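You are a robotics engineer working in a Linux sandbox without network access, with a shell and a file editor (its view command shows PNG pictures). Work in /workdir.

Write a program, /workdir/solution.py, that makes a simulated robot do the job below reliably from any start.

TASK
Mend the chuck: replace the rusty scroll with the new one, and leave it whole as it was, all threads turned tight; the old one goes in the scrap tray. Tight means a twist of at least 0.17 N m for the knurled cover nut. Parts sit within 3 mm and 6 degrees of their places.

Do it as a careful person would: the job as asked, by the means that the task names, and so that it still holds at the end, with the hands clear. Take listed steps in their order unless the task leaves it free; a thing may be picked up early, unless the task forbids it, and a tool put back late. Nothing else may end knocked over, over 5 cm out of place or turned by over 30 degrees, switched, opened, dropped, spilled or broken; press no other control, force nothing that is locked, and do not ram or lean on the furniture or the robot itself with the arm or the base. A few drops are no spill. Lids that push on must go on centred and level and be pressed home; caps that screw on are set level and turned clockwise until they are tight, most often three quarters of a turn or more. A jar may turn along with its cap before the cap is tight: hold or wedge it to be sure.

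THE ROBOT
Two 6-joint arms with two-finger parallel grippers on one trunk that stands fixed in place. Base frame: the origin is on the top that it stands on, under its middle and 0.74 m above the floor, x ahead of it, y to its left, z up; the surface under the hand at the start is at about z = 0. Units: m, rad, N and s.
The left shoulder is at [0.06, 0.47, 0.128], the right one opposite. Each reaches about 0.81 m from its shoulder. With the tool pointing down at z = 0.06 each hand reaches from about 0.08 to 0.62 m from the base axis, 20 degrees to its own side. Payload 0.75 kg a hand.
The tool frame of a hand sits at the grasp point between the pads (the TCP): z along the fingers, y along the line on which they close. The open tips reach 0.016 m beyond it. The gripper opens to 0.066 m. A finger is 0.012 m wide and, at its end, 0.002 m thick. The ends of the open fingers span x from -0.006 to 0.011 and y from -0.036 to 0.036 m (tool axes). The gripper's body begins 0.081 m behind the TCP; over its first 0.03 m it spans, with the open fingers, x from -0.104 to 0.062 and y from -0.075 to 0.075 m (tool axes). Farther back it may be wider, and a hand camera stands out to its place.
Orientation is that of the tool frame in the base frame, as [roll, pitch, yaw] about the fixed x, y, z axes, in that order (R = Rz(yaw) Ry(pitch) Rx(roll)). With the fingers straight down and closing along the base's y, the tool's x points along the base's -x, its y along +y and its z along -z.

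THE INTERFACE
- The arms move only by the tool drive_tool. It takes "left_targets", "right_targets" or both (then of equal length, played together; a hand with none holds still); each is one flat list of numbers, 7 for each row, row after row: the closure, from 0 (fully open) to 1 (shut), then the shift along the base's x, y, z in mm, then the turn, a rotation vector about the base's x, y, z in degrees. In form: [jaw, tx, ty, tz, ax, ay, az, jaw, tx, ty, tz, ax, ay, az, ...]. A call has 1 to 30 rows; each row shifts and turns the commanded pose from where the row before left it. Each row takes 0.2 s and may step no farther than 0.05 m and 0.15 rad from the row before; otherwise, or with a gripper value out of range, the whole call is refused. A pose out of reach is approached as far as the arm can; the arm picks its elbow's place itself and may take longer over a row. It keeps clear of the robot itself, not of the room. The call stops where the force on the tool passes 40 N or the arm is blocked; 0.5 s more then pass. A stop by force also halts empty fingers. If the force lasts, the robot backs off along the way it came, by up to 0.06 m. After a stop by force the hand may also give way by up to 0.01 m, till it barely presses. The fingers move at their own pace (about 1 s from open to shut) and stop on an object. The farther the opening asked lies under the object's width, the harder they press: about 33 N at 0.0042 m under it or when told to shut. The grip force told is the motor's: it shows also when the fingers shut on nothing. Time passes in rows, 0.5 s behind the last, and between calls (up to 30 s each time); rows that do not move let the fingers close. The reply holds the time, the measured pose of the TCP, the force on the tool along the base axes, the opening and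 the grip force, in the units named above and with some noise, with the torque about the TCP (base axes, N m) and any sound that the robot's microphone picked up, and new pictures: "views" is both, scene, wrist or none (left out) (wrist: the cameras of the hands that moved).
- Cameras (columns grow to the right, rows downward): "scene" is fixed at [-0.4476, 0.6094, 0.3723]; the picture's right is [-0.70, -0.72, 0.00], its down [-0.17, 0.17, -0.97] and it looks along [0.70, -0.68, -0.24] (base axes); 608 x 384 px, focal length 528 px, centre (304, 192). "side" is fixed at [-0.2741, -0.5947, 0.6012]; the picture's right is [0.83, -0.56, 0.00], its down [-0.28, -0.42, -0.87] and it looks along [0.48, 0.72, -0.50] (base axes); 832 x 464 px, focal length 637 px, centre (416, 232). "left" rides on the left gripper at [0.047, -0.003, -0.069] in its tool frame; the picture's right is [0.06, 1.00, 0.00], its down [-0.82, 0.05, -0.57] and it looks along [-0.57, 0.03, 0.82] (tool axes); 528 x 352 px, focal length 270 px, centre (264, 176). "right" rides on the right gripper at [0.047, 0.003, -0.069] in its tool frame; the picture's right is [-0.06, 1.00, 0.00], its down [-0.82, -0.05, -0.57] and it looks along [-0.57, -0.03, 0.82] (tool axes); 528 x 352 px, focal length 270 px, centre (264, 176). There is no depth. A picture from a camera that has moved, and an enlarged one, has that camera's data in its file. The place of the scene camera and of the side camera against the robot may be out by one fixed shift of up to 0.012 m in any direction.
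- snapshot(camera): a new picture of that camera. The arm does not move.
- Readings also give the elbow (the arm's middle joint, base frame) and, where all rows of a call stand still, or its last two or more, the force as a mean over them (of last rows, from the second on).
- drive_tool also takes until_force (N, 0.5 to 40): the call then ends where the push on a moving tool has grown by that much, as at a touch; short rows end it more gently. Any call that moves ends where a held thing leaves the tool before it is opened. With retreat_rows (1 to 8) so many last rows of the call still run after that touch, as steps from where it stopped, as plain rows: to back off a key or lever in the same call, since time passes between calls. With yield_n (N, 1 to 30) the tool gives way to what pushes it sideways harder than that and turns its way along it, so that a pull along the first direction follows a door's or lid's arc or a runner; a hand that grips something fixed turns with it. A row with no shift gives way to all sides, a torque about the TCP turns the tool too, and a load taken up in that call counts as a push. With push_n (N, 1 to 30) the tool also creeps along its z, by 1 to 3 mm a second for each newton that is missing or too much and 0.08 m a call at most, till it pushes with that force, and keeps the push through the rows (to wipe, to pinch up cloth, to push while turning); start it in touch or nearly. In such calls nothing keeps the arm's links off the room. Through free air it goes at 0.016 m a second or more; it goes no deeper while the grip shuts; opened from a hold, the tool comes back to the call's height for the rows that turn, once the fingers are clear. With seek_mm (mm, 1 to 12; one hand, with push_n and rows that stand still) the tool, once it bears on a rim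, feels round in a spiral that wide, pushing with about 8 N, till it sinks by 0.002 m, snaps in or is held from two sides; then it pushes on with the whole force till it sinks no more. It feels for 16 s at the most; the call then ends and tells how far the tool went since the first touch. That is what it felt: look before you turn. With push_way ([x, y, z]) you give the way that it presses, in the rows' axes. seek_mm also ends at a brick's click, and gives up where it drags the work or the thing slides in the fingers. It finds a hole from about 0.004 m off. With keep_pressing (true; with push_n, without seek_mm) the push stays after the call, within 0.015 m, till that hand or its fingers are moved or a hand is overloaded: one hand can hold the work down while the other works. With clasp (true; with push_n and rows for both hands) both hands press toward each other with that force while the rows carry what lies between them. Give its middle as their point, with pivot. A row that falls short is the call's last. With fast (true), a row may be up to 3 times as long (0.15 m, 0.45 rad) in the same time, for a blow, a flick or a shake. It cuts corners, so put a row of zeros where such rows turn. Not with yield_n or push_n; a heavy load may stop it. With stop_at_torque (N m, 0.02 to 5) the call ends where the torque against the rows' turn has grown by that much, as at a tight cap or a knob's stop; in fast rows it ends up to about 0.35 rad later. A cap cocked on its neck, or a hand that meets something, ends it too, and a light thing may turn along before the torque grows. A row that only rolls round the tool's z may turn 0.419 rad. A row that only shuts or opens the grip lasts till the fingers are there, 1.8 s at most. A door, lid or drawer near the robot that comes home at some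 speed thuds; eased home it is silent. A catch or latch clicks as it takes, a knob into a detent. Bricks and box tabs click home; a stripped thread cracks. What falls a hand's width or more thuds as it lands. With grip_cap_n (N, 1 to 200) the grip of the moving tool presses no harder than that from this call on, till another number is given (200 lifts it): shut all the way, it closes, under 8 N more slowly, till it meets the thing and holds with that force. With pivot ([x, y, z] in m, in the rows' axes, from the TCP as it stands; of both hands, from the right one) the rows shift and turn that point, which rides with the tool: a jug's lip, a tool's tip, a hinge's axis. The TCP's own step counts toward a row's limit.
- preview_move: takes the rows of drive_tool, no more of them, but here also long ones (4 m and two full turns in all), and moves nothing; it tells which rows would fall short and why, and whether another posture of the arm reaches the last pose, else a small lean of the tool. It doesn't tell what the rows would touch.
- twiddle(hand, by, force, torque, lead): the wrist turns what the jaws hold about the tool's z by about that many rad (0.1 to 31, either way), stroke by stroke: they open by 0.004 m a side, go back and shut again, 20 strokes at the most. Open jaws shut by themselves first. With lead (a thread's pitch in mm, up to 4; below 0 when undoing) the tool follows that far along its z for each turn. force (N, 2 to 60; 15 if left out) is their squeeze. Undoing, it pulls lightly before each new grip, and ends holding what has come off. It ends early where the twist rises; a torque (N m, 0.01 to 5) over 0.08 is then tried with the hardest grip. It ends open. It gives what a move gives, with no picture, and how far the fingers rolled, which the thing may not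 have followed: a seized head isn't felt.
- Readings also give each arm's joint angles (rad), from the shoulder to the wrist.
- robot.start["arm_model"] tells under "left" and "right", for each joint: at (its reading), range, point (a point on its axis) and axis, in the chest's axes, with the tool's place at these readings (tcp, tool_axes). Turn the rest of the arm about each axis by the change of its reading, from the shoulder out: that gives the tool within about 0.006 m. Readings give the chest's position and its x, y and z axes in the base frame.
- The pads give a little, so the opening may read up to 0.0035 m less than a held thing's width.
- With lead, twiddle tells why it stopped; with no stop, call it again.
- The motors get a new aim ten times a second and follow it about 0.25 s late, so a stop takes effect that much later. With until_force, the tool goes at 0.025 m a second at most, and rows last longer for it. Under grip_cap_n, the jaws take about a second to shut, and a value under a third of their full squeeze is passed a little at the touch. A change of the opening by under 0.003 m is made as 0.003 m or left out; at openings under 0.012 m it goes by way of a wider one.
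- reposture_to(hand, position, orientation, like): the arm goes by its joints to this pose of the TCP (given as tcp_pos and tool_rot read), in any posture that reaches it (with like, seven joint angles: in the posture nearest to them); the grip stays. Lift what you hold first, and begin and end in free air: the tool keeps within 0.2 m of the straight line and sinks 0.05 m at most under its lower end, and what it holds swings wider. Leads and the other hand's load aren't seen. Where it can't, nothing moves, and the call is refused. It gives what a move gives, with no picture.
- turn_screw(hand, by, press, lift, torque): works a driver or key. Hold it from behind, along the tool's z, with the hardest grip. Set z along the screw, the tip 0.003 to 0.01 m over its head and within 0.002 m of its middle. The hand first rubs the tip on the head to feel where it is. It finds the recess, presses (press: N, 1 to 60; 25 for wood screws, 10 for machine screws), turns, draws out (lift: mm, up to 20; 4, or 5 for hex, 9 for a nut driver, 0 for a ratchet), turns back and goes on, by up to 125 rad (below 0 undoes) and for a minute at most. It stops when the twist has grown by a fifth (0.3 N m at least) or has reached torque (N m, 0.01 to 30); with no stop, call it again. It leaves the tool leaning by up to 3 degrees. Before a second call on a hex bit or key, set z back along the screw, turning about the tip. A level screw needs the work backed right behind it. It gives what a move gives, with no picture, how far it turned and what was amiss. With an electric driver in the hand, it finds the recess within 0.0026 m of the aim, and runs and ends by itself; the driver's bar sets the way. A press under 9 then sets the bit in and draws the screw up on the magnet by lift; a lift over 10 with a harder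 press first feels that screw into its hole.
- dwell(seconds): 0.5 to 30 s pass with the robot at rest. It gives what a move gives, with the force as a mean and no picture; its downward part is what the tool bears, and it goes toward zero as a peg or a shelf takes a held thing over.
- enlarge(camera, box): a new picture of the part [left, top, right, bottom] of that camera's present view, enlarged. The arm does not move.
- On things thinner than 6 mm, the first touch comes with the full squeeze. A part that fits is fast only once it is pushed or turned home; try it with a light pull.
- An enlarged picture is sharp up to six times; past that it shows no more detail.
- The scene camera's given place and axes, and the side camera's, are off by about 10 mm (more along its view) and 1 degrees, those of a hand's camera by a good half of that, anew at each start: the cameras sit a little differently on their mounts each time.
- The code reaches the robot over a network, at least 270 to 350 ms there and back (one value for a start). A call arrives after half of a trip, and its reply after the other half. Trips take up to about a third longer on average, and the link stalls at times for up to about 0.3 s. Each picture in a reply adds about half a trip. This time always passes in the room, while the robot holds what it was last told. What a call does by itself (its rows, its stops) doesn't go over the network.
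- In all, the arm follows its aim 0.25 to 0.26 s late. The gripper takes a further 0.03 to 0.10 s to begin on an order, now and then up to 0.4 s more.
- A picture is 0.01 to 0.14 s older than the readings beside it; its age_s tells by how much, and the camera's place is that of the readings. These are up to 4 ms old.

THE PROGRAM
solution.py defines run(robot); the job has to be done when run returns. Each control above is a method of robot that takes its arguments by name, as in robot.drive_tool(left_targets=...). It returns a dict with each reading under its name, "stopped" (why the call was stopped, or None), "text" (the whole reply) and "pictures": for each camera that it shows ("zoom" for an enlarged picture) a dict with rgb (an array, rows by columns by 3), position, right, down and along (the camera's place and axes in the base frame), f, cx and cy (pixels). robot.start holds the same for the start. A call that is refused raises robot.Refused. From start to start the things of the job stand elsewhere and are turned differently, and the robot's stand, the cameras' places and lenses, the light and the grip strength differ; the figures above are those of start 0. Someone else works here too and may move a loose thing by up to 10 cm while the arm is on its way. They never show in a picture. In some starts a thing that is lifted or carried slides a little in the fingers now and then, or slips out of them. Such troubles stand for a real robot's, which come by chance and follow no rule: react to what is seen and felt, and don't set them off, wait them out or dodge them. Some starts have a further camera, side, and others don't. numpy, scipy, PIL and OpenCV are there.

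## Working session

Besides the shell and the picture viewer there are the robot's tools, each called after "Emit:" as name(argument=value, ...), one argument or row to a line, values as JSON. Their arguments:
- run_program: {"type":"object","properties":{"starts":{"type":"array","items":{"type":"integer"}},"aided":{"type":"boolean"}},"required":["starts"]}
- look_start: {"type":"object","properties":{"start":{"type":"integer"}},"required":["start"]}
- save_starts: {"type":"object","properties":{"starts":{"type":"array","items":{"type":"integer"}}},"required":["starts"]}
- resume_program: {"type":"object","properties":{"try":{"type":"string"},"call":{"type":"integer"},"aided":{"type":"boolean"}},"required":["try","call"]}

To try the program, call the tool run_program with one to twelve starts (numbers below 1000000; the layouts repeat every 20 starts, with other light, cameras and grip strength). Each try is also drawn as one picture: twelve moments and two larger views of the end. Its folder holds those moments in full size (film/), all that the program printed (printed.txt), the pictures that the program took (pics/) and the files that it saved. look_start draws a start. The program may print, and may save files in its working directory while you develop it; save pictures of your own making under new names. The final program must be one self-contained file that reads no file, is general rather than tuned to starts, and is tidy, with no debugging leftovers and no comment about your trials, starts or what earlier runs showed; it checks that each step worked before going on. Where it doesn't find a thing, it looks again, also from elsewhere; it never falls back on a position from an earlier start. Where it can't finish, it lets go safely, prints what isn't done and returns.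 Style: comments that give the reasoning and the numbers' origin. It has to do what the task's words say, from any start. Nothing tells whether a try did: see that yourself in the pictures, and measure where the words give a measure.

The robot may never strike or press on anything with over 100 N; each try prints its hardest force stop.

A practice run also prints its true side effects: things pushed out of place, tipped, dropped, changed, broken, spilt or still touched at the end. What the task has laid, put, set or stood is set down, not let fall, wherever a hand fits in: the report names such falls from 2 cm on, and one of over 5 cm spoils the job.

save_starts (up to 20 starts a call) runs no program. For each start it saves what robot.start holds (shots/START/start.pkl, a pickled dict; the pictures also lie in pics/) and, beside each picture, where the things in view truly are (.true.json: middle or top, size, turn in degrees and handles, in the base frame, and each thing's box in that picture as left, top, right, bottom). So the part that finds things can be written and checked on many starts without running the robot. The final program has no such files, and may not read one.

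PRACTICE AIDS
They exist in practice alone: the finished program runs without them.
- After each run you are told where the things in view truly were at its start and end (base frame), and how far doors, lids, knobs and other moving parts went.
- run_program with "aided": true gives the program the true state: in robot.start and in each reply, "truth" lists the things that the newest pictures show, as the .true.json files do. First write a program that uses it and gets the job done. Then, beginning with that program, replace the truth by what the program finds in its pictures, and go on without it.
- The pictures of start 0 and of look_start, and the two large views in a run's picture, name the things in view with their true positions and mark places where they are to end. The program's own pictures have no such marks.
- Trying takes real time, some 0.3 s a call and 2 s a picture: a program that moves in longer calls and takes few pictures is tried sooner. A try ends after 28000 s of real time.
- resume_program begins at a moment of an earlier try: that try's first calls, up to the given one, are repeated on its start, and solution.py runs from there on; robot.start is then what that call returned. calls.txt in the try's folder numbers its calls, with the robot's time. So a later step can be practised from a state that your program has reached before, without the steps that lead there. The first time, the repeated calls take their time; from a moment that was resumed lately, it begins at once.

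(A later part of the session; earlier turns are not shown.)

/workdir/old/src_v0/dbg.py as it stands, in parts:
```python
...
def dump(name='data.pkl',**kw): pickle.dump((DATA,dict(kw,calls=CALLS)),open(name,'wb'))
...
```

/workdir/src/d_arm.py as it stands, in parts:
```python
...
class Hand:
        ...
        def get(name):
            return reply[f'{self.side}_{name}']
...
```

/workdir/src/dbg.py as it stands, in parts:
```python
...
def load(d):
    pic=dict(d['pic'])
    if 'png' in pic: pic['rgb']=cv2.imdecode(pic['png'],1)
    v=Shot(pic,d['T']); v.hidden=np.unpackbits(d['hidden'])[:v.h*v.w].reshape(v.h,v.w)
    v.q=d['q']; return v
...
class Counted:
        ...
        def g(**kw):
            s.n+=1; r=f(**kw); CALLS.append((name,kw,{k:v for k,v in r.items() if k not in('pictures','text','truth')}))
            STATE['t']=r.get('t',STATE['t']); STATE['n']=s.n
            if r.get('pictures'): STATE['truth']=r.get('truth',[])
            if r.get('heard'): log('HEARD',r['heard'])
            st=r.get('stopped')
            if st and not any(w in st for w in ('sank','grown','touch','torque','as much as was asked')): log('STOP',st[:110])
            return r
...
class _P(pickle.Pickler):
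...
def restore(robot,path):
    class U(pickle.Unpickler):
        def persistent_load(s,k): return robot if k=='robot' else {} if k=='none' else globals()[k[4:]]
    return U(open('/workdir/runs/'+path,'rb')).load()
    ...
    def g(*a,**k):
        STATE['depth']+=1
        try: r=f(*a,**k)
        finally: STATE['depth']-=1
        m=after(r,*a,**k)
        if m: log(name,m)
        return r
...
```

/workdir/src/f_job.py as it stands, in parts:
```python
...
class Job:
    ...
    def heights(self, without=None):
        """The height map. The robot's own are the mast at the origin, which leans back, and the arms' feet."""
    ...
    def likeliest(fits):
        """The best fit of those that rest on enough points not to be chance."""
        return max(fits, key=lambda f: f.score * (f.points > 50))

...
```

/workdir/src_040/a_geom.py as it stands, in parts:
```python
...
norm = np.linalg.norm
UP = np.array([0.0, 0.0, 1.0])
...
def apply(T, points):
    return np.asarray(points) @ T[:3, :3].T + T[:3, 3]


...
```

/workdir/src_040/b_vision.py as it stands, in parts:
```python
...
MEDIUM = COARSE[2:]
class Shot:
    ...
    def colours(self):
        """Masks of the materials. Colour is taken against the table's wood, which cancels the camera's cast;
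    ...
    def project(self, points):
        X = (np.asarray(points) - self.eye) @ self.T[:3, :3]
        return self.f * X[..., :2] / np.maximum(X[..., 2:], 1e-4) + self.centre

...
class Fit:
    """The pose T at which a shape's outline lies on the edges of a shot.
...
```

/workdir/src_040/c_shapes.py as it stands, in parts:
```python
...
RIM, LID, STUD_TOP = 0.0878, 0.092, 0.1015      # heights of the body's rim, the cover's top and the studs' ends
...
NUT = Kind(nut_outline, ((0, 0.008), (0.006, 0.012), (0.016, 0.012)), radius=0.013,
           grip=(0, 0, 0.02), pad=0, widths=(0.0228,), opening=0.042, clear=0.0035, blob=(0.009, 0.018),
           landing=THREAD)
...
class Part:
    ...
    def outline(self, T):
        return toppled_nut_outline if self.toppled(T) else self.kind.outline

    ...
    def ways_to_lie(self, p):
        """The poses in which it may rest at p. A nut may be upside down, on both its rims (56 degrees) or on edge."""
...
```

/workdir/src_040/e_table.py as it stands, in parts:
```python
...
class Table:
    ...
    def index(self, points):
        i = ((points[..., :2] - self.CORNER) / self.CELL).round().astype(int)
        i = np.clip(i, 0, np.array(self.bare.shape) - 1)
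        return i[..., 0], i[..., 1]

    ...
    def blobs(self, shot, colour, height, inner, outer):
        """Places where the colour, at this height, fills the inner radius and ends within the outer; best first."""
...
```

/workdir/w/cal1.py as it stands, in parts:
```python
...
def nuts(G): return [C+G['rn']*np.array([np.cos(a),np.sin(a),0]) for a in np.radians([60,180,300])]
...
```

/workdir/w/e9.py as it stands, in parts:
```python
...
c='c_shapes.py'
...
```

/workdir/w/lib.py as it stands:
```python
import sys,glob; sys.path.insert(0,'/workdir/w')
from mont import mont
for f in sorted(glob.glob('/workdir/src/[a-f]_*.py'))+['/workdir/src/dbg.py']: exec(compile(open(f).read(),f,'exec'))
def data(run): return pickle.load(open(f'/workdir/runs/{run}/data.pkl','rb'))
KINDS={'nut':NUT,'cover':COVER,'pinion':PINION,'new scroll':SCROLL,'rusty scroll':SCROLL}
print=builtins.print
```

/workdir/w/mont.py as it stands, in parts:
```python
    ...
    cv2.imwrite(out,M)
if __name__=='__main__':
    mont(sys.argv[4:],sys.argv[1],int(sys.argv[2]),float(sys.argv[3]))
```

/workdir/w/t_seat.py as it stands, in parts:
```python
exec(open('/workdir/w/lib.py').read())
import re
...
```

```bash
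cd /workdir; cat w/mont.py; cat > w/show.py <<'E'
exec(open('/workdir/w/lib.py').read())
def show(items,out,cols=3,scale=0.84):
    ims=[]
    for run,ids in items:
        D,x=data(run)
        for i in ids:
            d=D[i]; im=cv2.imdecode(d['pic']['png'],1)[...,::-1].copy(); im=cv2.resize(im,(528,352))
            cv2.putText(im,'%s %d %s z%.0f'%(run[-3:],i,d['tag'],d['tool'][2,3]*1000),(5,18),0,0.55,(0,255,255),2); ims.append(cv2.resize(im,None,fx=scale,fy=scale,interpolation=cv2.INTER_AREA))
    while len(ims)%cols: ims.append(ims[0]*0)
    cv2.imwrite(out,np.vstack([np.hstack(ims[i:i+cols]) for i in range(0,len(ims),cols)]))
if __name__=='__main__':
    show([(a.split(':')[0],[int(i) for i in a.split(':')[1].split(',')]) for a in sys.argv[1:]],'/workdir/w/show.png')
E
python3 w/show.py 043_start400:82,83,85 043_start406:69,71,73 043_start415:65,67,71 043_start415:68,77,75
```

```text
import sys,cv2,numpy as np
def mont(files,out,nc=2,scale=1.0,label=True):
    ims=[cv2.imread(f) if isinstance(f,str) else f for f in files]
    if scale!=1: ims=[cv2.resize(i,None,fx=scale,fy=scale,interpolation=cv2.INTER_AREA if scale<1 else cv2.INTER_CUBIC) for i in ims]
    h=max(i.shape[0] for i in ims); w=max(i.shape[1] for i in ims)
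    nr=(len(ims)+nc-1)//nc
    M=np.zeros((nr*h,nc*w,3),np.uint8)
    for k,i in enumerate(ims):
        i=i.copy()
        if label and isinstance(files[k],str): cv2.putText(i,files[k].split('/')[-1][:-4],(3,12),0,0.45,(0,255,255),1)
        M[k//nc*h:k//nc*h+i.shape[0],k%nc*w:k%nc*w+i.shape[1]]=i
    cv2.imwrite(out,M)
if __name__=='__main__':
    mont(sys.argv[4:],sys.argv[1],int(sys.argv[2]),float(sys.argv[3]))
```

View /workdir/w/show.png

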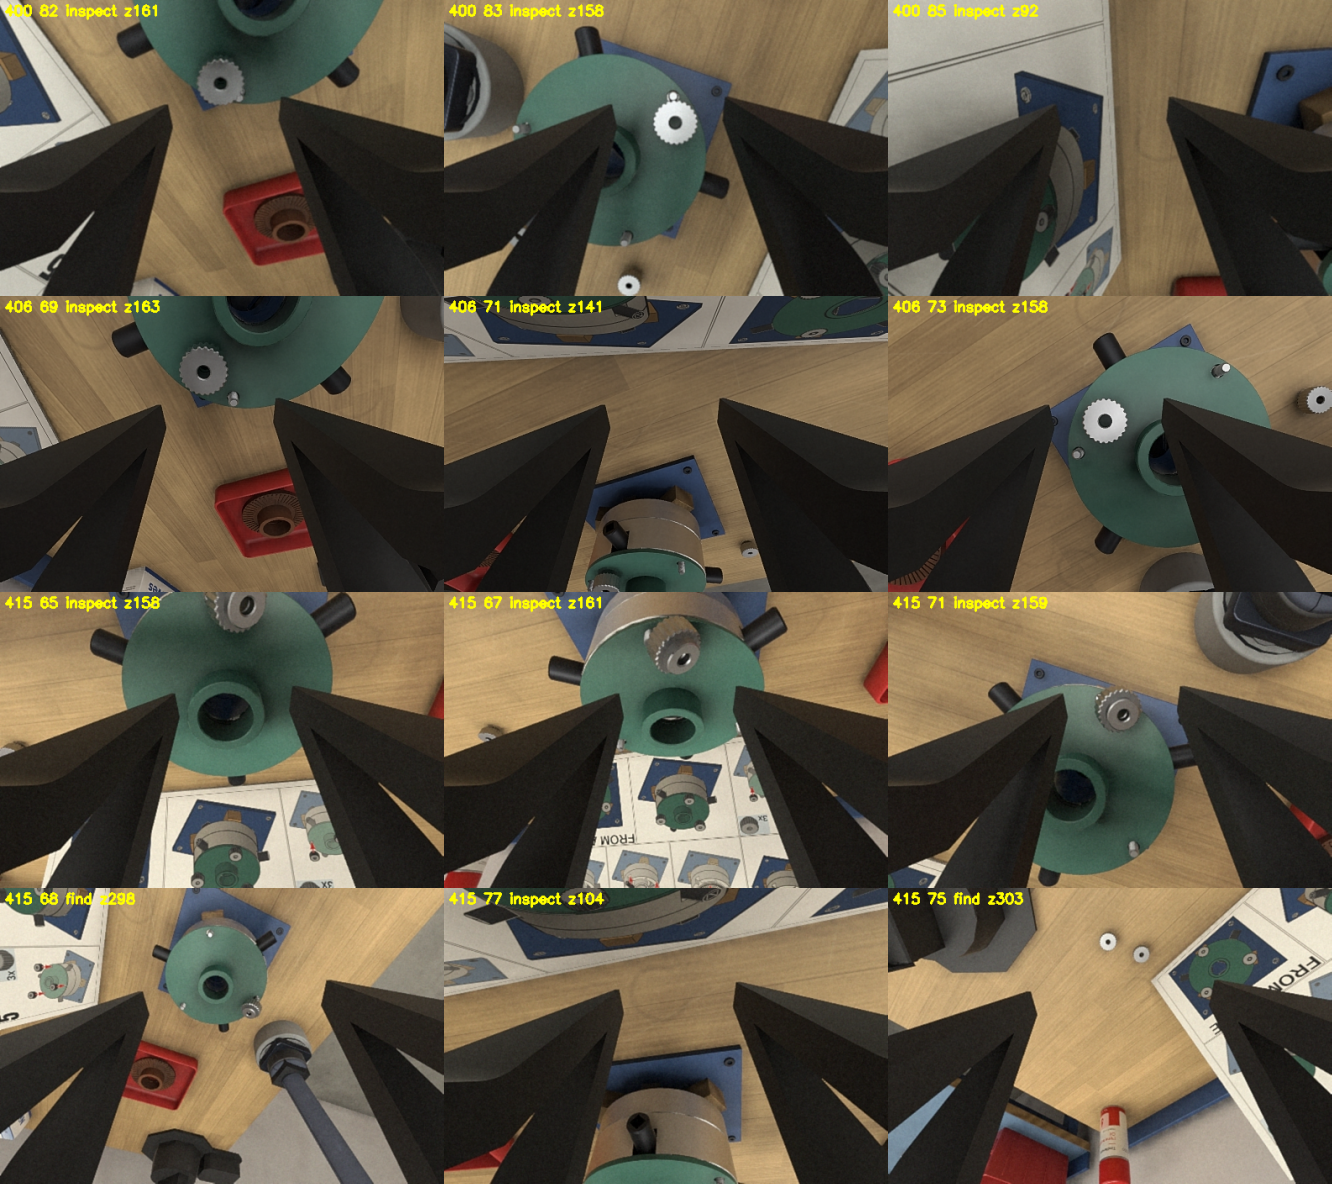

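```bash
cd /workdir; grep -h 'inspect .* nut ok' runs/04[023]_*/log.txt runs/039_*/log.txt | python3 -c "
import sys,re,numpy as np
X=np.sort([float(re.search(r' s(\d\.\d+)',l)[1]) for l in sys.stdin]); print(len(X),X[:25],np.median(X))"
grep -h 'seated .*nut ' runs/04[023]_*/log.txt | python3 -c "
import sys,re,numpy as np
X=np.sort([float(re.search(r' s(\d\.\d+)',l)[1]) for l in sys.stdin]); print(len(X),X[:15],np.median(X))"
for k in pinion cover scroll; do grep -h -E "(inspect|seated) .*$k ok" runs/04[023]_*/log.txt | python3 -c "
import sys,re,numpy as np
L=list(sys.stdin)
for w in ('inspect','seated'):
  X=np.sort([float(re.search(r' s(\d\.\d+)',l)[1]) for l in L if w in l]); print('$k',w,len(X),X[:8],np.median(X))"; done
cat > w/t_nut.py <<'E'
exec(open('/workdir/w/lib.py').read())
from multiprocessing import Pool
import os
def contrast(shot,colour,points):
    uv=np.clip(shot.project(points),-5000,5000); c=uv.mean(0); out=[]; done=shot.hidden>0
    for k in (0.9,1.2,1.7):
        m=cv2.fillConvexPoly(np.zeros_like(shot.hidden),cv2.convexHull((c+(uv-c)*k).round().astype(np.int32)),1)>0
        r=m&~done; done=done|m; out.append(shot.colours[colour][r].sum()/max(r.sum(),1))
    return out[0],out[2]
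def one(run):
    run=run.split('/')[-1]
    if not os.path.exists(f'/workdir/runs/{run}/cp_10.pkl'): return []
    D,x=data(run); n,i,job=restore(None,run+'/cp_10.pkl'); job.table.bare=x['bare']; out=[]
    cov=[t for d in D[:6] for t in d['truth'] if 'cover' in t['name'] and 'nut' not in t['name']][0]['centre']
    off=job.chuck[:3,3]-np.round(np.array(cov)*[1,1,0]/0.01)*0.01
    for p in job.parts: p.pose=None
    part=job.nuts[0]; k=NUT; heights=job.heights(part)
    for i,d in enumerate(D):
        if d['tag'] not in ('find','inspect') or d['side']!='right' or (d['tag']=='inspect' and d.get('part','nut').split()[-1]!='nut'): continue
        shot=load(d); nuts=[(np.array(t['centre'])+off,t['tilt']) for t in d['truth'] if 'nut' in t['name']]
        for floor in (0,LID):
            for p in job.table.blobs(shot,'grey',floor+0.012,*k.blob):
                p=p+UP*floor; on=norm(p[:2]-job.chuck[:2,3])<0.065
                if on!=(floor>0) or heights[job.table.index(p)]>floor+2*k.radius+0.01: continue
                fits=[Fit(shot,part.outline(T),T,[0.006]*3+[0.02,0.02,0.2],MEDIUM) for T in part.ways_to_lie(p)]
                f=job.likeliest(fits); c=apply(f.T,UP*0.008)
                dist,tl=min([(norm(c[:2]-q[:2])+(abs(q[2]-floor-0.01)>0.03),t) for q,t in nuts] or [(1,0)])
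                out.append(dict(run=run,i=i,tag=d['tag'],floor=floor,p=p,T=f.T,score=f.score,points=f.points,dist=dist,tilt=tl,con=contrast(shot,'grey',apply(f.T,k.hull)),up=(fits[0].score,fits[1].score,max(g.score*(g.points>50) for g in fits[2:])),rng=norm(c-shot.eye)))
    return out
if __name__=='__main__':
    runs=sorted(glob.glob('/workdir/runs/04[023]_*'))
    R=[r for o in Pool(8).map(one,runs,1) for r in o]; pickle.dump(R,open('/tmp/nut.pkl','wb')); print(len(R))
E
nproc; time python3 w/t_nut.py
```

```text
128 [0.61 0.62 0.62 0.63 0.63 0.64 0.65 0.67 0.68 0.69 0.69 0.71 0.71 0.71
 0.72 0.73 0.73 0.73 0.73 0.73 0.73 0.73 0.74 0.74 0.74] 0.81
93 [0.7  0.71 0.71 0.74 0.75 0.75 0.75 0.76 0.76 0.77 0.77 0.77 0.77 0.77
 0.78] 0.83
pinion inspect 113 [0.63 0.66 0.79 0.8  0.81 0.84 0.86 0.88] 0.96
pinion seated 105 [0.42 0.46 0.47 0.49 0.5  0.51 0.52 0.53] 0.64
cover inspect 39 [0.78 0.8  0.81 0.81 0.82 0.83 0.84 0.85] 0.88
cover seated 34 [0.73 0.74 0.75 0.76 0.76 0.77 0.78 0.78] 0.82
scroll inspect 83 [0.67 0.74 0.74 0.76 0.77 0.78 0.79 0.79] 0.85
scroll seated 35 [0.65 0.65 0.66 0.67 0.69 0.69 0.71 0.72] 0.77
2
Still running in the background as job /tmp/bash_jobs.1000/59802c60b90d (pid 10687).
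```

```bash
cd /workdir; tail -5 /tmp/bash_jobs.1000/59802c60b90d/stderr; python3 - <<'E'
import pickle,numpy as np
R=pickle.load(open('/tmp/nut.pkl','rb')); np.set_printoptions(precision=2,suppress=True,linewidth=200)
P=lambda x:np.percentile(x,[0,2,10,50,90,98,100]) if len(x) else None
for name,sel in (('true upright table',lambda r:r['dist']<0.012 and r['tilt']<20 and r['floor']==0),('true upright chuck',lambda r:r['dist']<0.012 and r['tilt']<20 and r['floor']>0),('true toppled',lambda r:r['dist']<0.012 and r['tilt']>=20),('false table',lambda r:r['dist']>0.03 and r['floor']==0),('false chuck',lambda r:r['dist']>0.03 and r['floor']>0)):
    S=[r for r in R if sel(r)]; print(name,len(S))
    if not S: continue
    print('  score',P([r['score'] for r in S]),'pts',P([r['points'] for r in S]))
    print('  in',P([r['con'][0] for r in S]),'out',P([r['con'][1] for r in S]),'\n  con',P([r['con'][0]-r['con'][1] for r in S]))
    if 'true upright' in name: print('  wrongly toppled',np.mean([r['T'][2,2]<0.87 for r in S]).round(2),' passes .68:',np.mean([r['score']>0.68 for r in S]).round(2))
F=[r for r in R if r['dist']>0.03 and r['score']>0.55 and r['points']>50]
print(len(F))
for r in sorted(F,key=lambda r:-(r['con'][0]-r['con'][1]))[:25]: print(r['run'],r['i'],r['tag'],(r['p']*1000).round(),round(r['score'],2),r['points'],np.array(r['con']),round(r['rng'],2),round(r['dist'],3))
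E
```

```text
real	12m59.474s
user	23m21.581s
sys	0m4.994s
true upright table 212
  score [0.48 0.6  0.71 0.85 1.   1.   1.  ] pts [ 51.    58.86 104.   104.   104.   104.   140.  ]
  in [0.43 0.67 0.8  0.94 0.99 1.   1.  ] out [0.   0.   0.   0.   0.   0.02 0.2 ] 
  con [0.43 0.67 0.79 0.94 0.99 1.   1.  ]
  wrongly toppled 0.04  passes .68: 0.93
true upright chuck 40
  score [0.43 0.46 0.49 0.81 1.   1.   1.  ] pts [ 60.    63.9   81.1  104.   124.   136.44 138.  ]
  in [0.7  0.7  0.77 0.97 1.   1.   1.  ] out [0.   0.   0.   0.07 0.2  0.62 0.69] 
  con [0.31 0.37 0.7  0.85 0.94 0.96 0.99]
  wrongly toppled 0.25  passes .68: 0.72
true toppled 44
  score [0.42 0.46 0.49 0.64 0.79 0.93 0.95] pts [ 69.    87.06 104.   141.   165.4  169.12 176.  ]
  in [0.49 0.56 0.78 0.92 0.99 1.   1.  ] out [0.   0.   0.   0.06 0.34 0.44 0.47] 
  con [0.43 0.46 0.56 0.82 0.95 0.99 0.99]
false table 869
  score [0.1  0.31 0.39 0.53 0.66 0.75 0.89] pts [ 51.   57.   76.8 148.  166.  169.  177. ]
  in [0.08 0.31 0.57 0.93 1.   1.   1.  ] out [0.   0.01 0.04 0.44 0.69 1.   1.  ] 
  con [-0.28  0.    0.2   0.43  0.69  0.89  0.95]
false chuck 36
  score [0.39 0.39 0.42 0.51 0.6  0.63 0.63] pts [ 54.   58.2  71.  144.  164.  166.6 168. ]
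  in [0.35 0.35 0.36 0.62 0.99 1.   1.  ] out [0.   0.   0.   0.02 0.49 0.58 0.64] 
  con [0.18 0.27 0.35 0.5  0.66 0.9  0.95]
368
040_start207 73 find [196. 176.   0.] 0.79 97 [1.   0.07] 0.59 0.366
043_start406 92 find [160.  56.   0.] 0.7 70 [1.   0.09] 0.48 0.252
043_start406 73 inspect [80. 40.  0.] 0.64 139 [0.91 0.01] 0.27 0.206
043_start406 82 inspect [76. 36.  0.] 0.57 135 [0.93 0.03] 0.26 0.198
043_start415 99 inspect [  84. -116.    0.] 0.7 81 [0.92 0.02] 0.24 0.288
043_start405 93 find [224.  52.   0.] 0.79 84 [1.   0.11] 0.56 0.31
040_start202 71 inspect [ 288. -164.    0.] 0.55 58 [0.9  0.02] 0.19 0.147
043_start406 86 find [220.  60.   0.] 0.63 139 [1.   0.12] 0.48 0.282
043_start405 93 find [ 368. -336.    0.] 0.74 78 [1.   0.12] 0.43 0.174
043_start402 36 find [156.  -8.  92.] 0.63 104 [0.97 0.09] 0.35 1.13
043_start406 69 inspect [256. -40.   0.] 0.63 167 [0.97 0.09] 0.23 0.215
043_start406 93 inspect [ 232. -108.    0.] 0.66 160 [0.9  0.03] 0.27 0.153
043_start406 70 inspect [  80. -156.    0.] 0.66 53 [0.9  0.04] 0.28 0.044
043_start405 81 inspect [108. -24.   0.] 0.61 130 [0.94 0.08] 0.25 0.167
043_start406 95 inspect [244. -56.   0.] 0.56 139 [0.9  0.04] 0.23 0.201
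043_start415 101 find [ 344. -348.    0.] 0.8 59 [1.   0.15] 0.42 0.07
043_start405 78 inspect [ 272. -104.    0.] 0.6 140 [0.94 0.09] 0.25 0.165
043_start402 84 inspect [260.  60.   0.] 0.58 148 [0.86 0.01] 0.28 1.08
043_start406 73 inspect [244. -52.   0.] 0.63 166 [0.93 0.08] 0.22 0.203
043_start406 77 inspect [  84. -160.    0.] 0.56 167 [0.86 0.01] 0.27 0.045
043_start415 97 inspect [164.  36.   0.] 0.56 148 [0.94 0.1 ] 0.26 0.388
043_start406 83 find [196.  60.   0.] 0.73 131 [1.   0.16] 0.46 0.271
043_start406 84 inspect [216.  32.   0.] 0.6 137 [0.88 0.05] 0.14 0.251
043_start400 86 find [116. -72.   0.] 0.62 155 [0.98 0.15] 0.36 0.079
043_start406 78 find [ 128. -112.    0.] 0.72 86 [0.98 0.16] 0.35 0.086
```

```bash
cd /workdir && wc -l src/*.py && ls && cat mk.sh && cat src/a_geom.py src/b_vision.py
```

```text
  104 src/a_geom.py
  207 src/b_vision.py
  183 src/c_shapes.py
  347 src/d_arm.py
  120 src/dbg.py
   62 src/e_table.py
  759 src/f_job.py
 1782 total
__pycache__
mk.sh
old
pics
runs
shots
solution.py
solution_041.py
src
src_029
src_037
src_038
src_039
src_040
start0
w
#!/bin/bash
# usage: mk.sh ["python line" ...]   (debug build)
cd /workdir; cat src/[a-f]_*.py src/dbg.py > solution.py; for l in "$@"; do if [ -f "$l" ]; then cat "$l"; else echo "$l"; fi >> solution.py; done; python3 -m py_compile solution.py
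"""Mend the chuck: replace its rusty scroll by the new one.

The chuck lies on its face. Three knurled nuts hold the back cover, the cover holds three pinions in their slots,
and the pinions lie over the scroll. The right hand takes these off in that order and parks them on bare table,
the left hand sets the rusty scroll in the scrap tray, and the right hand builds the chuck up round the new scroll.

The fits have about a millimetre of play, while the fingertips lie millimetres and degrees from where they are
read. So each arm is first calibrated by its own camera against the chuck, and each part is measured before it is
gripped, again in the fingers, and once more in its seat. All places come from the pictures of the hand cameras.

Units are m, rad, N and N m. A pose is a 4 x 4 matrix, in the base frame unless it says otherwise.
"""
import contextlib
import dataclasses
import functools
import itertools
import math

import cv2
import numpy as np
from scipy import ndimage
from scipy.optimize import least_squares
from scipy.spatial.transform import Rotation


class Slipped(Exception):
    """The part is no longer in the fingers."""


class GiveUp(Exception):
    """The job cannot go on."""


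# ------------------------------------------------------------------------------------------------------- Geometry

inv = np.linalg.inv
norm = np.linalg.norm
UP = np.array([0.0, 0.0, 1.0])
STILL = np.zeros(6)


def turn(vector):
    return Rotation.from_rotvec(vector).as_matrix()


def rigid(R, p):
    T = np.eye(4)
    T[:3, :3], T[:3, 3] = R, p
    return T


def apply(T, points):
    return np.asarray(points) @ T[:3, :3].T + T[:3, 3]


def shifted(T, by):
    return rigid(T[:3, :3], T[:3, 3] + by)


def gap(A, B):
    """The shift and the turn (a rotation vector) that take pose A to pose B."""
    return np.r_[B[:3, 3] - A[:3, 3], Rotation.from_matrix(B[:3, :3] @ A[:3, :3].T).as_rotvec()]


def nudged(T, by):
    """Pose T moved by a gap."""
    return rigid(turn(by[3:]) @ T[:3, :3], T[:3, 3] + by[:3])


def level(angle):
    """The horizontal unit vector at this angle."""
    return np.array([math.cos(angle), math.sin(angle), 0.0])


def upright(p, yaw=0.0):
    return rigid(turn(UP * yaw), p)


def spun(T, angle):
    """Pose T turned about its own z."""
    return T @ upright([0, 0, 0], angle)


def downward(p, yaw, lean=0.0):
    """A tool pose with the fingers down and the camera looking toward yaw; lean tips the fingers that way."""
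    return rigid(turn(UP * yaw) @ turn([0, -lean, 0]) @ np.diag([-1.0, 1.0, -1.0]), p)


def heading(T):
    return math.atan2(T[1, 0], T[0, 0])


def tilt(T):
    return math.acos(np.clip(T[2, 2], -1, 1))


def twist(A, B):
    """How far pose B is turned from pose A about their z."""
    M = A[:3, :3].T @ B[:3, :3]
    return math.atan2(M[1, 0] - M[0, 1], M[0, 0] + M[1, 1])


def wrap(angle):
    return (angle + np.pi) % (2 * np.pi) - np.pi


# --------------------------------------------------------------------------------------------- Measuring by edges
# There is no depth, but the parts' sizes are known. A shape is a function that gives, for an eye in the shape's
# own frame, its visible outline as rows of (point, tangent, cue); its pose is found by laying that on the edges.

# The cue says which colour lies inside an outline. That tells its edge from those of shadows and glints.
ANY, GREEN, BLUE, DARK = range(4)

# How far an edge is sought (pixels) in the rounds of a fit; 20 pixels are about 8 mm at a hand's working distance.
COARSE = (20, 14, 10, 7, 5, 3, 2, 2)
MEDIUM = COARSE[2:]


class Shot:
    """A picture together with the pose T of its camera."""

    def __init__(self, picture, T):
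        self.rgb = np.ascontiguousarray(picture['rgb'])
        self.img = cv2.GaussianBlur(self.rgb.astype(np.float32), (0, 0), 0.7)
        self.f = picture['f']
        self.centre = np.array([picture['cx'], picture['cy']]) - 0.5       # OpenCV counts from a pixel's middle
        self.T = T
        self.h, self.w = self.rgb.shape[:2]
        self.hidden = np.zeros((self.h, self.w), np.uint8)
        # Differences of logarithms do not change with the brightness; the 10 damps the grain in dark places.
        # Each cue is clipped to the span between the material and its usual background and scaled to about 80.
        logs = np.log(self.img + 10)
        r, g, b = logs[..., 0], logs[..., 1], logs[..., 2]
        green = np.clip(np.minimum(g - r, g - b + 0.12), -0.03, 0.18) * 400
        blue = np.clip(b - np.maximum(r, g), -0.05, 0.2) * 300
        dark = -np.clip(logs.mean(2), 3.6, 4.7) * 80 - np.maximum(blue, 20)
        self.cues = np.dstack([green, blue, dark]).astype(np.float32)

    def colours(self):
        """Masks of the materials. Colour is taken against the table's wood, which cancels the camera's cast;
        the bounds lie between the materials' log ratios of red to green and of green to blue."""
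        logs = np.log(cv2.GaussianBlur(self.img, (0, 0), 0.8) + 10)
        red, yellow, light = logs[..., 0] - logs[..., 1], logs[..., 1] - logs[..., 2], logs.mean(2)
        table = (abs(red - 0.19) < 0.13) & (abs(yellow - 0.36) < 0.17) & (light > 4.3)
        wood = [np.median(c[table]) for c in (red, yellow, light)] if table.mean() > 0.03 else (0.19, 0.34, 4.9)
        red, yellow, light = red - wood[0], yellow - wood[1], light - wood[2]
        return {'wood': (abs(red) < 0.085) & (abs(yellow) < 0.14) & (light > -0.85),
                'steel': (yellow < -0.13) & (red > -0.3) & (red < 0.02) & (light > -0.65),
                'grey': (yellow < -0.11) & (red > -0.3) & (red < 0.03),
                'rust': (red > 0.09) & (red < 0.55) & (yellow < 0.1),
                'red': red > 0.55,
                'green': (red < -0.33) & (yellow > -0.4),
                'black': (light < -0.85) & (red < 0.05) & (red > -0.33) & (yellow < -0.14)}

    @property
    def eye(self):
        return self.T[:3, 3]

    def project(self, points):
        X = (np.asarray(points) - self.eye) @ self.T[:3, :3]
        return self.f * X[..., :2] / np.maximum(X[..., 2:], 1e-4) + self.centre

    @staticmethod
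    def sample(image, uv):
        return cv2.remap(image, uv[..., 0].astype(np.float32), uv[..., 1].astype(np.float32),
                         cv2.INTER_LINEAR, borderMode=cv2.BORDER_REPLICATE)

    def hide(self, points):
        """Mask out what the hull of these points covers."""
        uv = np.clip(self.project(points), -5000, 5000).astype(np.int32)
        cv2.fillConvexPoly(self.hidden, cv2.convexHull(uv), 1)

    def sees(self, uv):
        i = np.clip(uv.round(), 0, [self.w - 1, self.h - 1]).astype(int)
        inside = (uv[..., 0] > 2) & (uv[..., 0] < self.w - 3) & (uv[..., 1] > 2) & (uv[..., 1] < self.h - 3)
        return inside & (self.hidden[i[..., 1], i[..., 0]] == 0)

    def edges(self, uv, normal, cue, reach):
        """The offsets along the outward normals of the best edges within reach, and which of them exist."""
        rows = np.arange(len(uv))
        along = np.c_[-normal[:, 1], normal[:, 0]][:, None]
        steps = np.arange(-reach - 1, reach + 1.01, 0.5)
        grid = uv[:, None] + steps[None, :, None] * normal[:, None]
        colour = sum(self.sample(self.img, grid + a * along) for a in (-1, 0, 1)) / 3
        change = norm(colour[:, 2:] - colour[:, :-2], axis=2)
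        weight = np.sqrt(change)
        if cue.any():
            like = sum(self.sample(self.cues, grid + a * along) for a in (-1, 1))[rows, :, np.maximum(cue - 1, 0)] / 2
            fall = cv2.dilate(np.maximum(like[:, :-2] - like[:, 2:], 0), np.ones((1, 3)))
            weight = np.where(cue[:, None] > 0, np.sqrt(weight * fall) * (fall > 2), weight)
        # An edge is a peak of the change that stands out of the grain (3 levels); the nearer ones count more.
        steps, middle = steps[1:-1], change[:, 1:-1]
        peak = (middle >= change[:, 2:]) & (middle > change[:, :-2]) & (middle > 3)
        score = weight[:, 1:-1] * peak * np.exp(-0.5 * (steps[1:-1] / (0.8 * reach)) ** 2)
        i = score.argmax(1) + 1
        a, b, c = change[rows, i - 1], change[rows, i], change[rows, i + 1]
        return steps[i] + 0.25 * (a - c) / np.minimum(a - 2 * b + c, -1e-6), score.max(1) > 0     # parabola's top


def measure(shot, shape, T, reach):
    """The shape's visible points at pose T, their normals in the picture, and the edges found there."""
    outline = shape(apply(inv(T), shot.eye))
    P = apply(T, outline[:, :3])
    uv = shot.project(P)
    keep = shot.sees(uv) & ((P - shot.eye) @ shot.T[:3, 2] > 0.01)
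    P, uv, outline = P[keep], uv[keep], outline[keep]
    if len(P) == 0:
        return P, np.zeros((0, 2)), np.zeros(0), np.zeros(0, bool)
    t = shot.project(P + 1e-4 * outline[:, 3:6] @ T[:3, :3].T) - uv
    normal = np.c_[-t[:, 1], t[:, 0]] / (norm(t, axis=1, keepdims=True) + 1e-12)
    return (P, normal, *shot.edges(uv, normal, outline[:, 6].astype(int), reach))


class Fit:
    """The pose T at which a shape's outline lies on the edges of a shot.

    prior is the expected pose and spread its standard deviations (shift, then turn). info is the inverse
    covariance that the edges give. Of so many visible points, the share score has an edge within 0.8 pixels:
    0.6 to 0.95 for a true fit and mostly under 0.55 for a false one.
    """

    def __init__(self, shot, shape, prior, spread, reaches, start=None):
        T = prior if start is None else start
        pull = np.diag(1 / np.array(spread, float) ** 2)
        self.info = np.zeros((6, 6))
        for reach in reaches:
            J, off = self.linearise(shot, shape, T, reach)
            if len(off) < 6:
                break
            x, x0 = np.zeros(6), gap(prior, T)
            for scale in np.geomspace(reach * 0.7, max(0.35, reach / 8), 6):      # stray edges fade out by steps
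                w = 1 / (1 + ((off - J @ x) / scale) ** 2) ** 2 / max(0.7, reach / 3) ** 2
                self.info = J.T @ (J * w[:, None])
                x = np.linalg.solve(self.info + pull, J.T @ (w * off) - pull @ x0)
            T = nudged(T, x)
        zoom = max(1, round(shot.f / 270))          # the hand cameras' focal length is about 270 pixels
        _, _, off, found = measure(shot, shape, T, 2.5 * zoom)
        self.T, self.points, self.hits = T, len(off), int((found & (abs(off) < 0.8 * zoom)).sum())
        self.score = self.hits / max(self.points, 1)

    @staticmethod
    def linearise(shot, shape, T, reach):
        """The offsets of the edges, and how the outline moves toward them as the pose is nudged."""
        P, normal, off, found = measure(shot, shape, T, reach)
        P, normal, R = P[found], normal[found], shot.T[:3, :3]
        X = (P - shot.eye) @ R
        g = (shot.f / X[:, 2:] * np.c_[normal, -(normal * X[:, :2]).sum(1) / X[:, 2]]) @ R.T
        return np.c_[g, np.cross(P - T[:3, 3], g)], off[found]


def best_fit(shot, shape, prior, spread, reaches, tries=6, enough=0.9):
    """The best of several fits that begin at scattered poses."""
    scatter = np.random.default_rng(0)
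    best = None
    for i in range(tries):
        fit = Fit(shot, shape, prior, spread, reaches, nudged(prior, scatter.normal(0, 0.4, 6) * spread * (i > 0)))
        if best is None or fit.score * math.sqrt(fit.points) > best.score * math.sqrt(best.points):
            best = fit
        if best.score > enough:
            break
    return best


def pack(points, tangents, cue):
    return np.c_[points, tangents, np.full(len(points), cue)]


def ring(centre, radius, n, cue=ANY, eye=None, low=None, hole=False):
    """A level circle; with low, the outline of a cylinder that reaches down to that height."""
    a = (np.arange(n) + 0.5) * 2 * np.pi / n
    out = np.c_[np.cos(a), np.sin(a), 0 * a]
    points = np.array(centre) + radius * out
    if low is not None:
        points[((eye - points) * out).sum(1) > 0, 2] = low
    return pack(points, np.cross(UP, out) * (-1 if hole else 1), cue)


def line(a, b, n, cue=ANY):
    return pack(a + (b - a) * (np.arange(n) + 0.5)[:, None] / n, np.tile((b - a) / norm(b - a), (n, 1)), cue)


def frustum(eye, z0, r0, z1, r1, cap, n):
    """The silhouette of a dark cone stump round z: its two flanks and its upper (cap 1) or lower (-1) end."""
    slope = (r0 - r1) / (z1 - z0)
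    end = ring(UP * z1, r1, 28) if cap > 0 else ring(UP * z0, r0, 28)
    out = np.cross(end[:, 3:6], UP) + UP * slope
    edge = (((eye - end[:, :3]) * out).sum(1) > 0) != ((eye - end[:, :3])[:, 2] * cap > 0)
    parts, outward = [end[edge]], [out[edge] + UP * cap]
    half = math.acos(np.clip((r0 - slope * (eye[2] - z0)) / max(norm(eye[:2]), 1e-6), -1, 1))
    for side in (1, -1):
        w = level(math.atan2(eye[1], eye[0]) + side * half)
        parts.append(line(r0 * w + UP * z0, r1 * w + UP * z1, n))
        outward.append(np.tile(w + UP * slope, (n, 1)))
    P, T = np.vstack(parts)[:, :3], np.vstack(parts)[:, 3:6]
    return pack(P, T * np.sign((np.cross(P - eye, T) * np.vstack(outward)).sum(1))[:, None], DARK)


def unhidden(parts, eye, cylinders):
    """The outlines' points that no upright cylinder (x, y, radius, bottom, top) hides from the eye."""
    outline = np.vstack(parts)
    P = outline[:, :3]
    d = eye - P
    rise = np.where(abs(d[:, 2]) < 1e-6, 1e-6, d[:, 2])
    hidden = np.zeros(len(P), bool)
    for x, y, radius, z0, z1 in cylinders:
        t0, t1 = np.sort(np.clip((np.array([z0, z1]) - P[:, 2:]) / rise[:, None], 0, 1), 1).T
        w = np.array([x, y]) - P[:, :2]
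        t = np.clip((w * d[:, :2]).sum(1) / ((d[:, :2] ** 2).sum(1) + 1e-12), t0, t1)
        hidden |= (t1 > t0 + 1e-6) & (norm(w - t[:, None] * d[:, :2], axis=1) < radius)
    return outline[~hidden]
```

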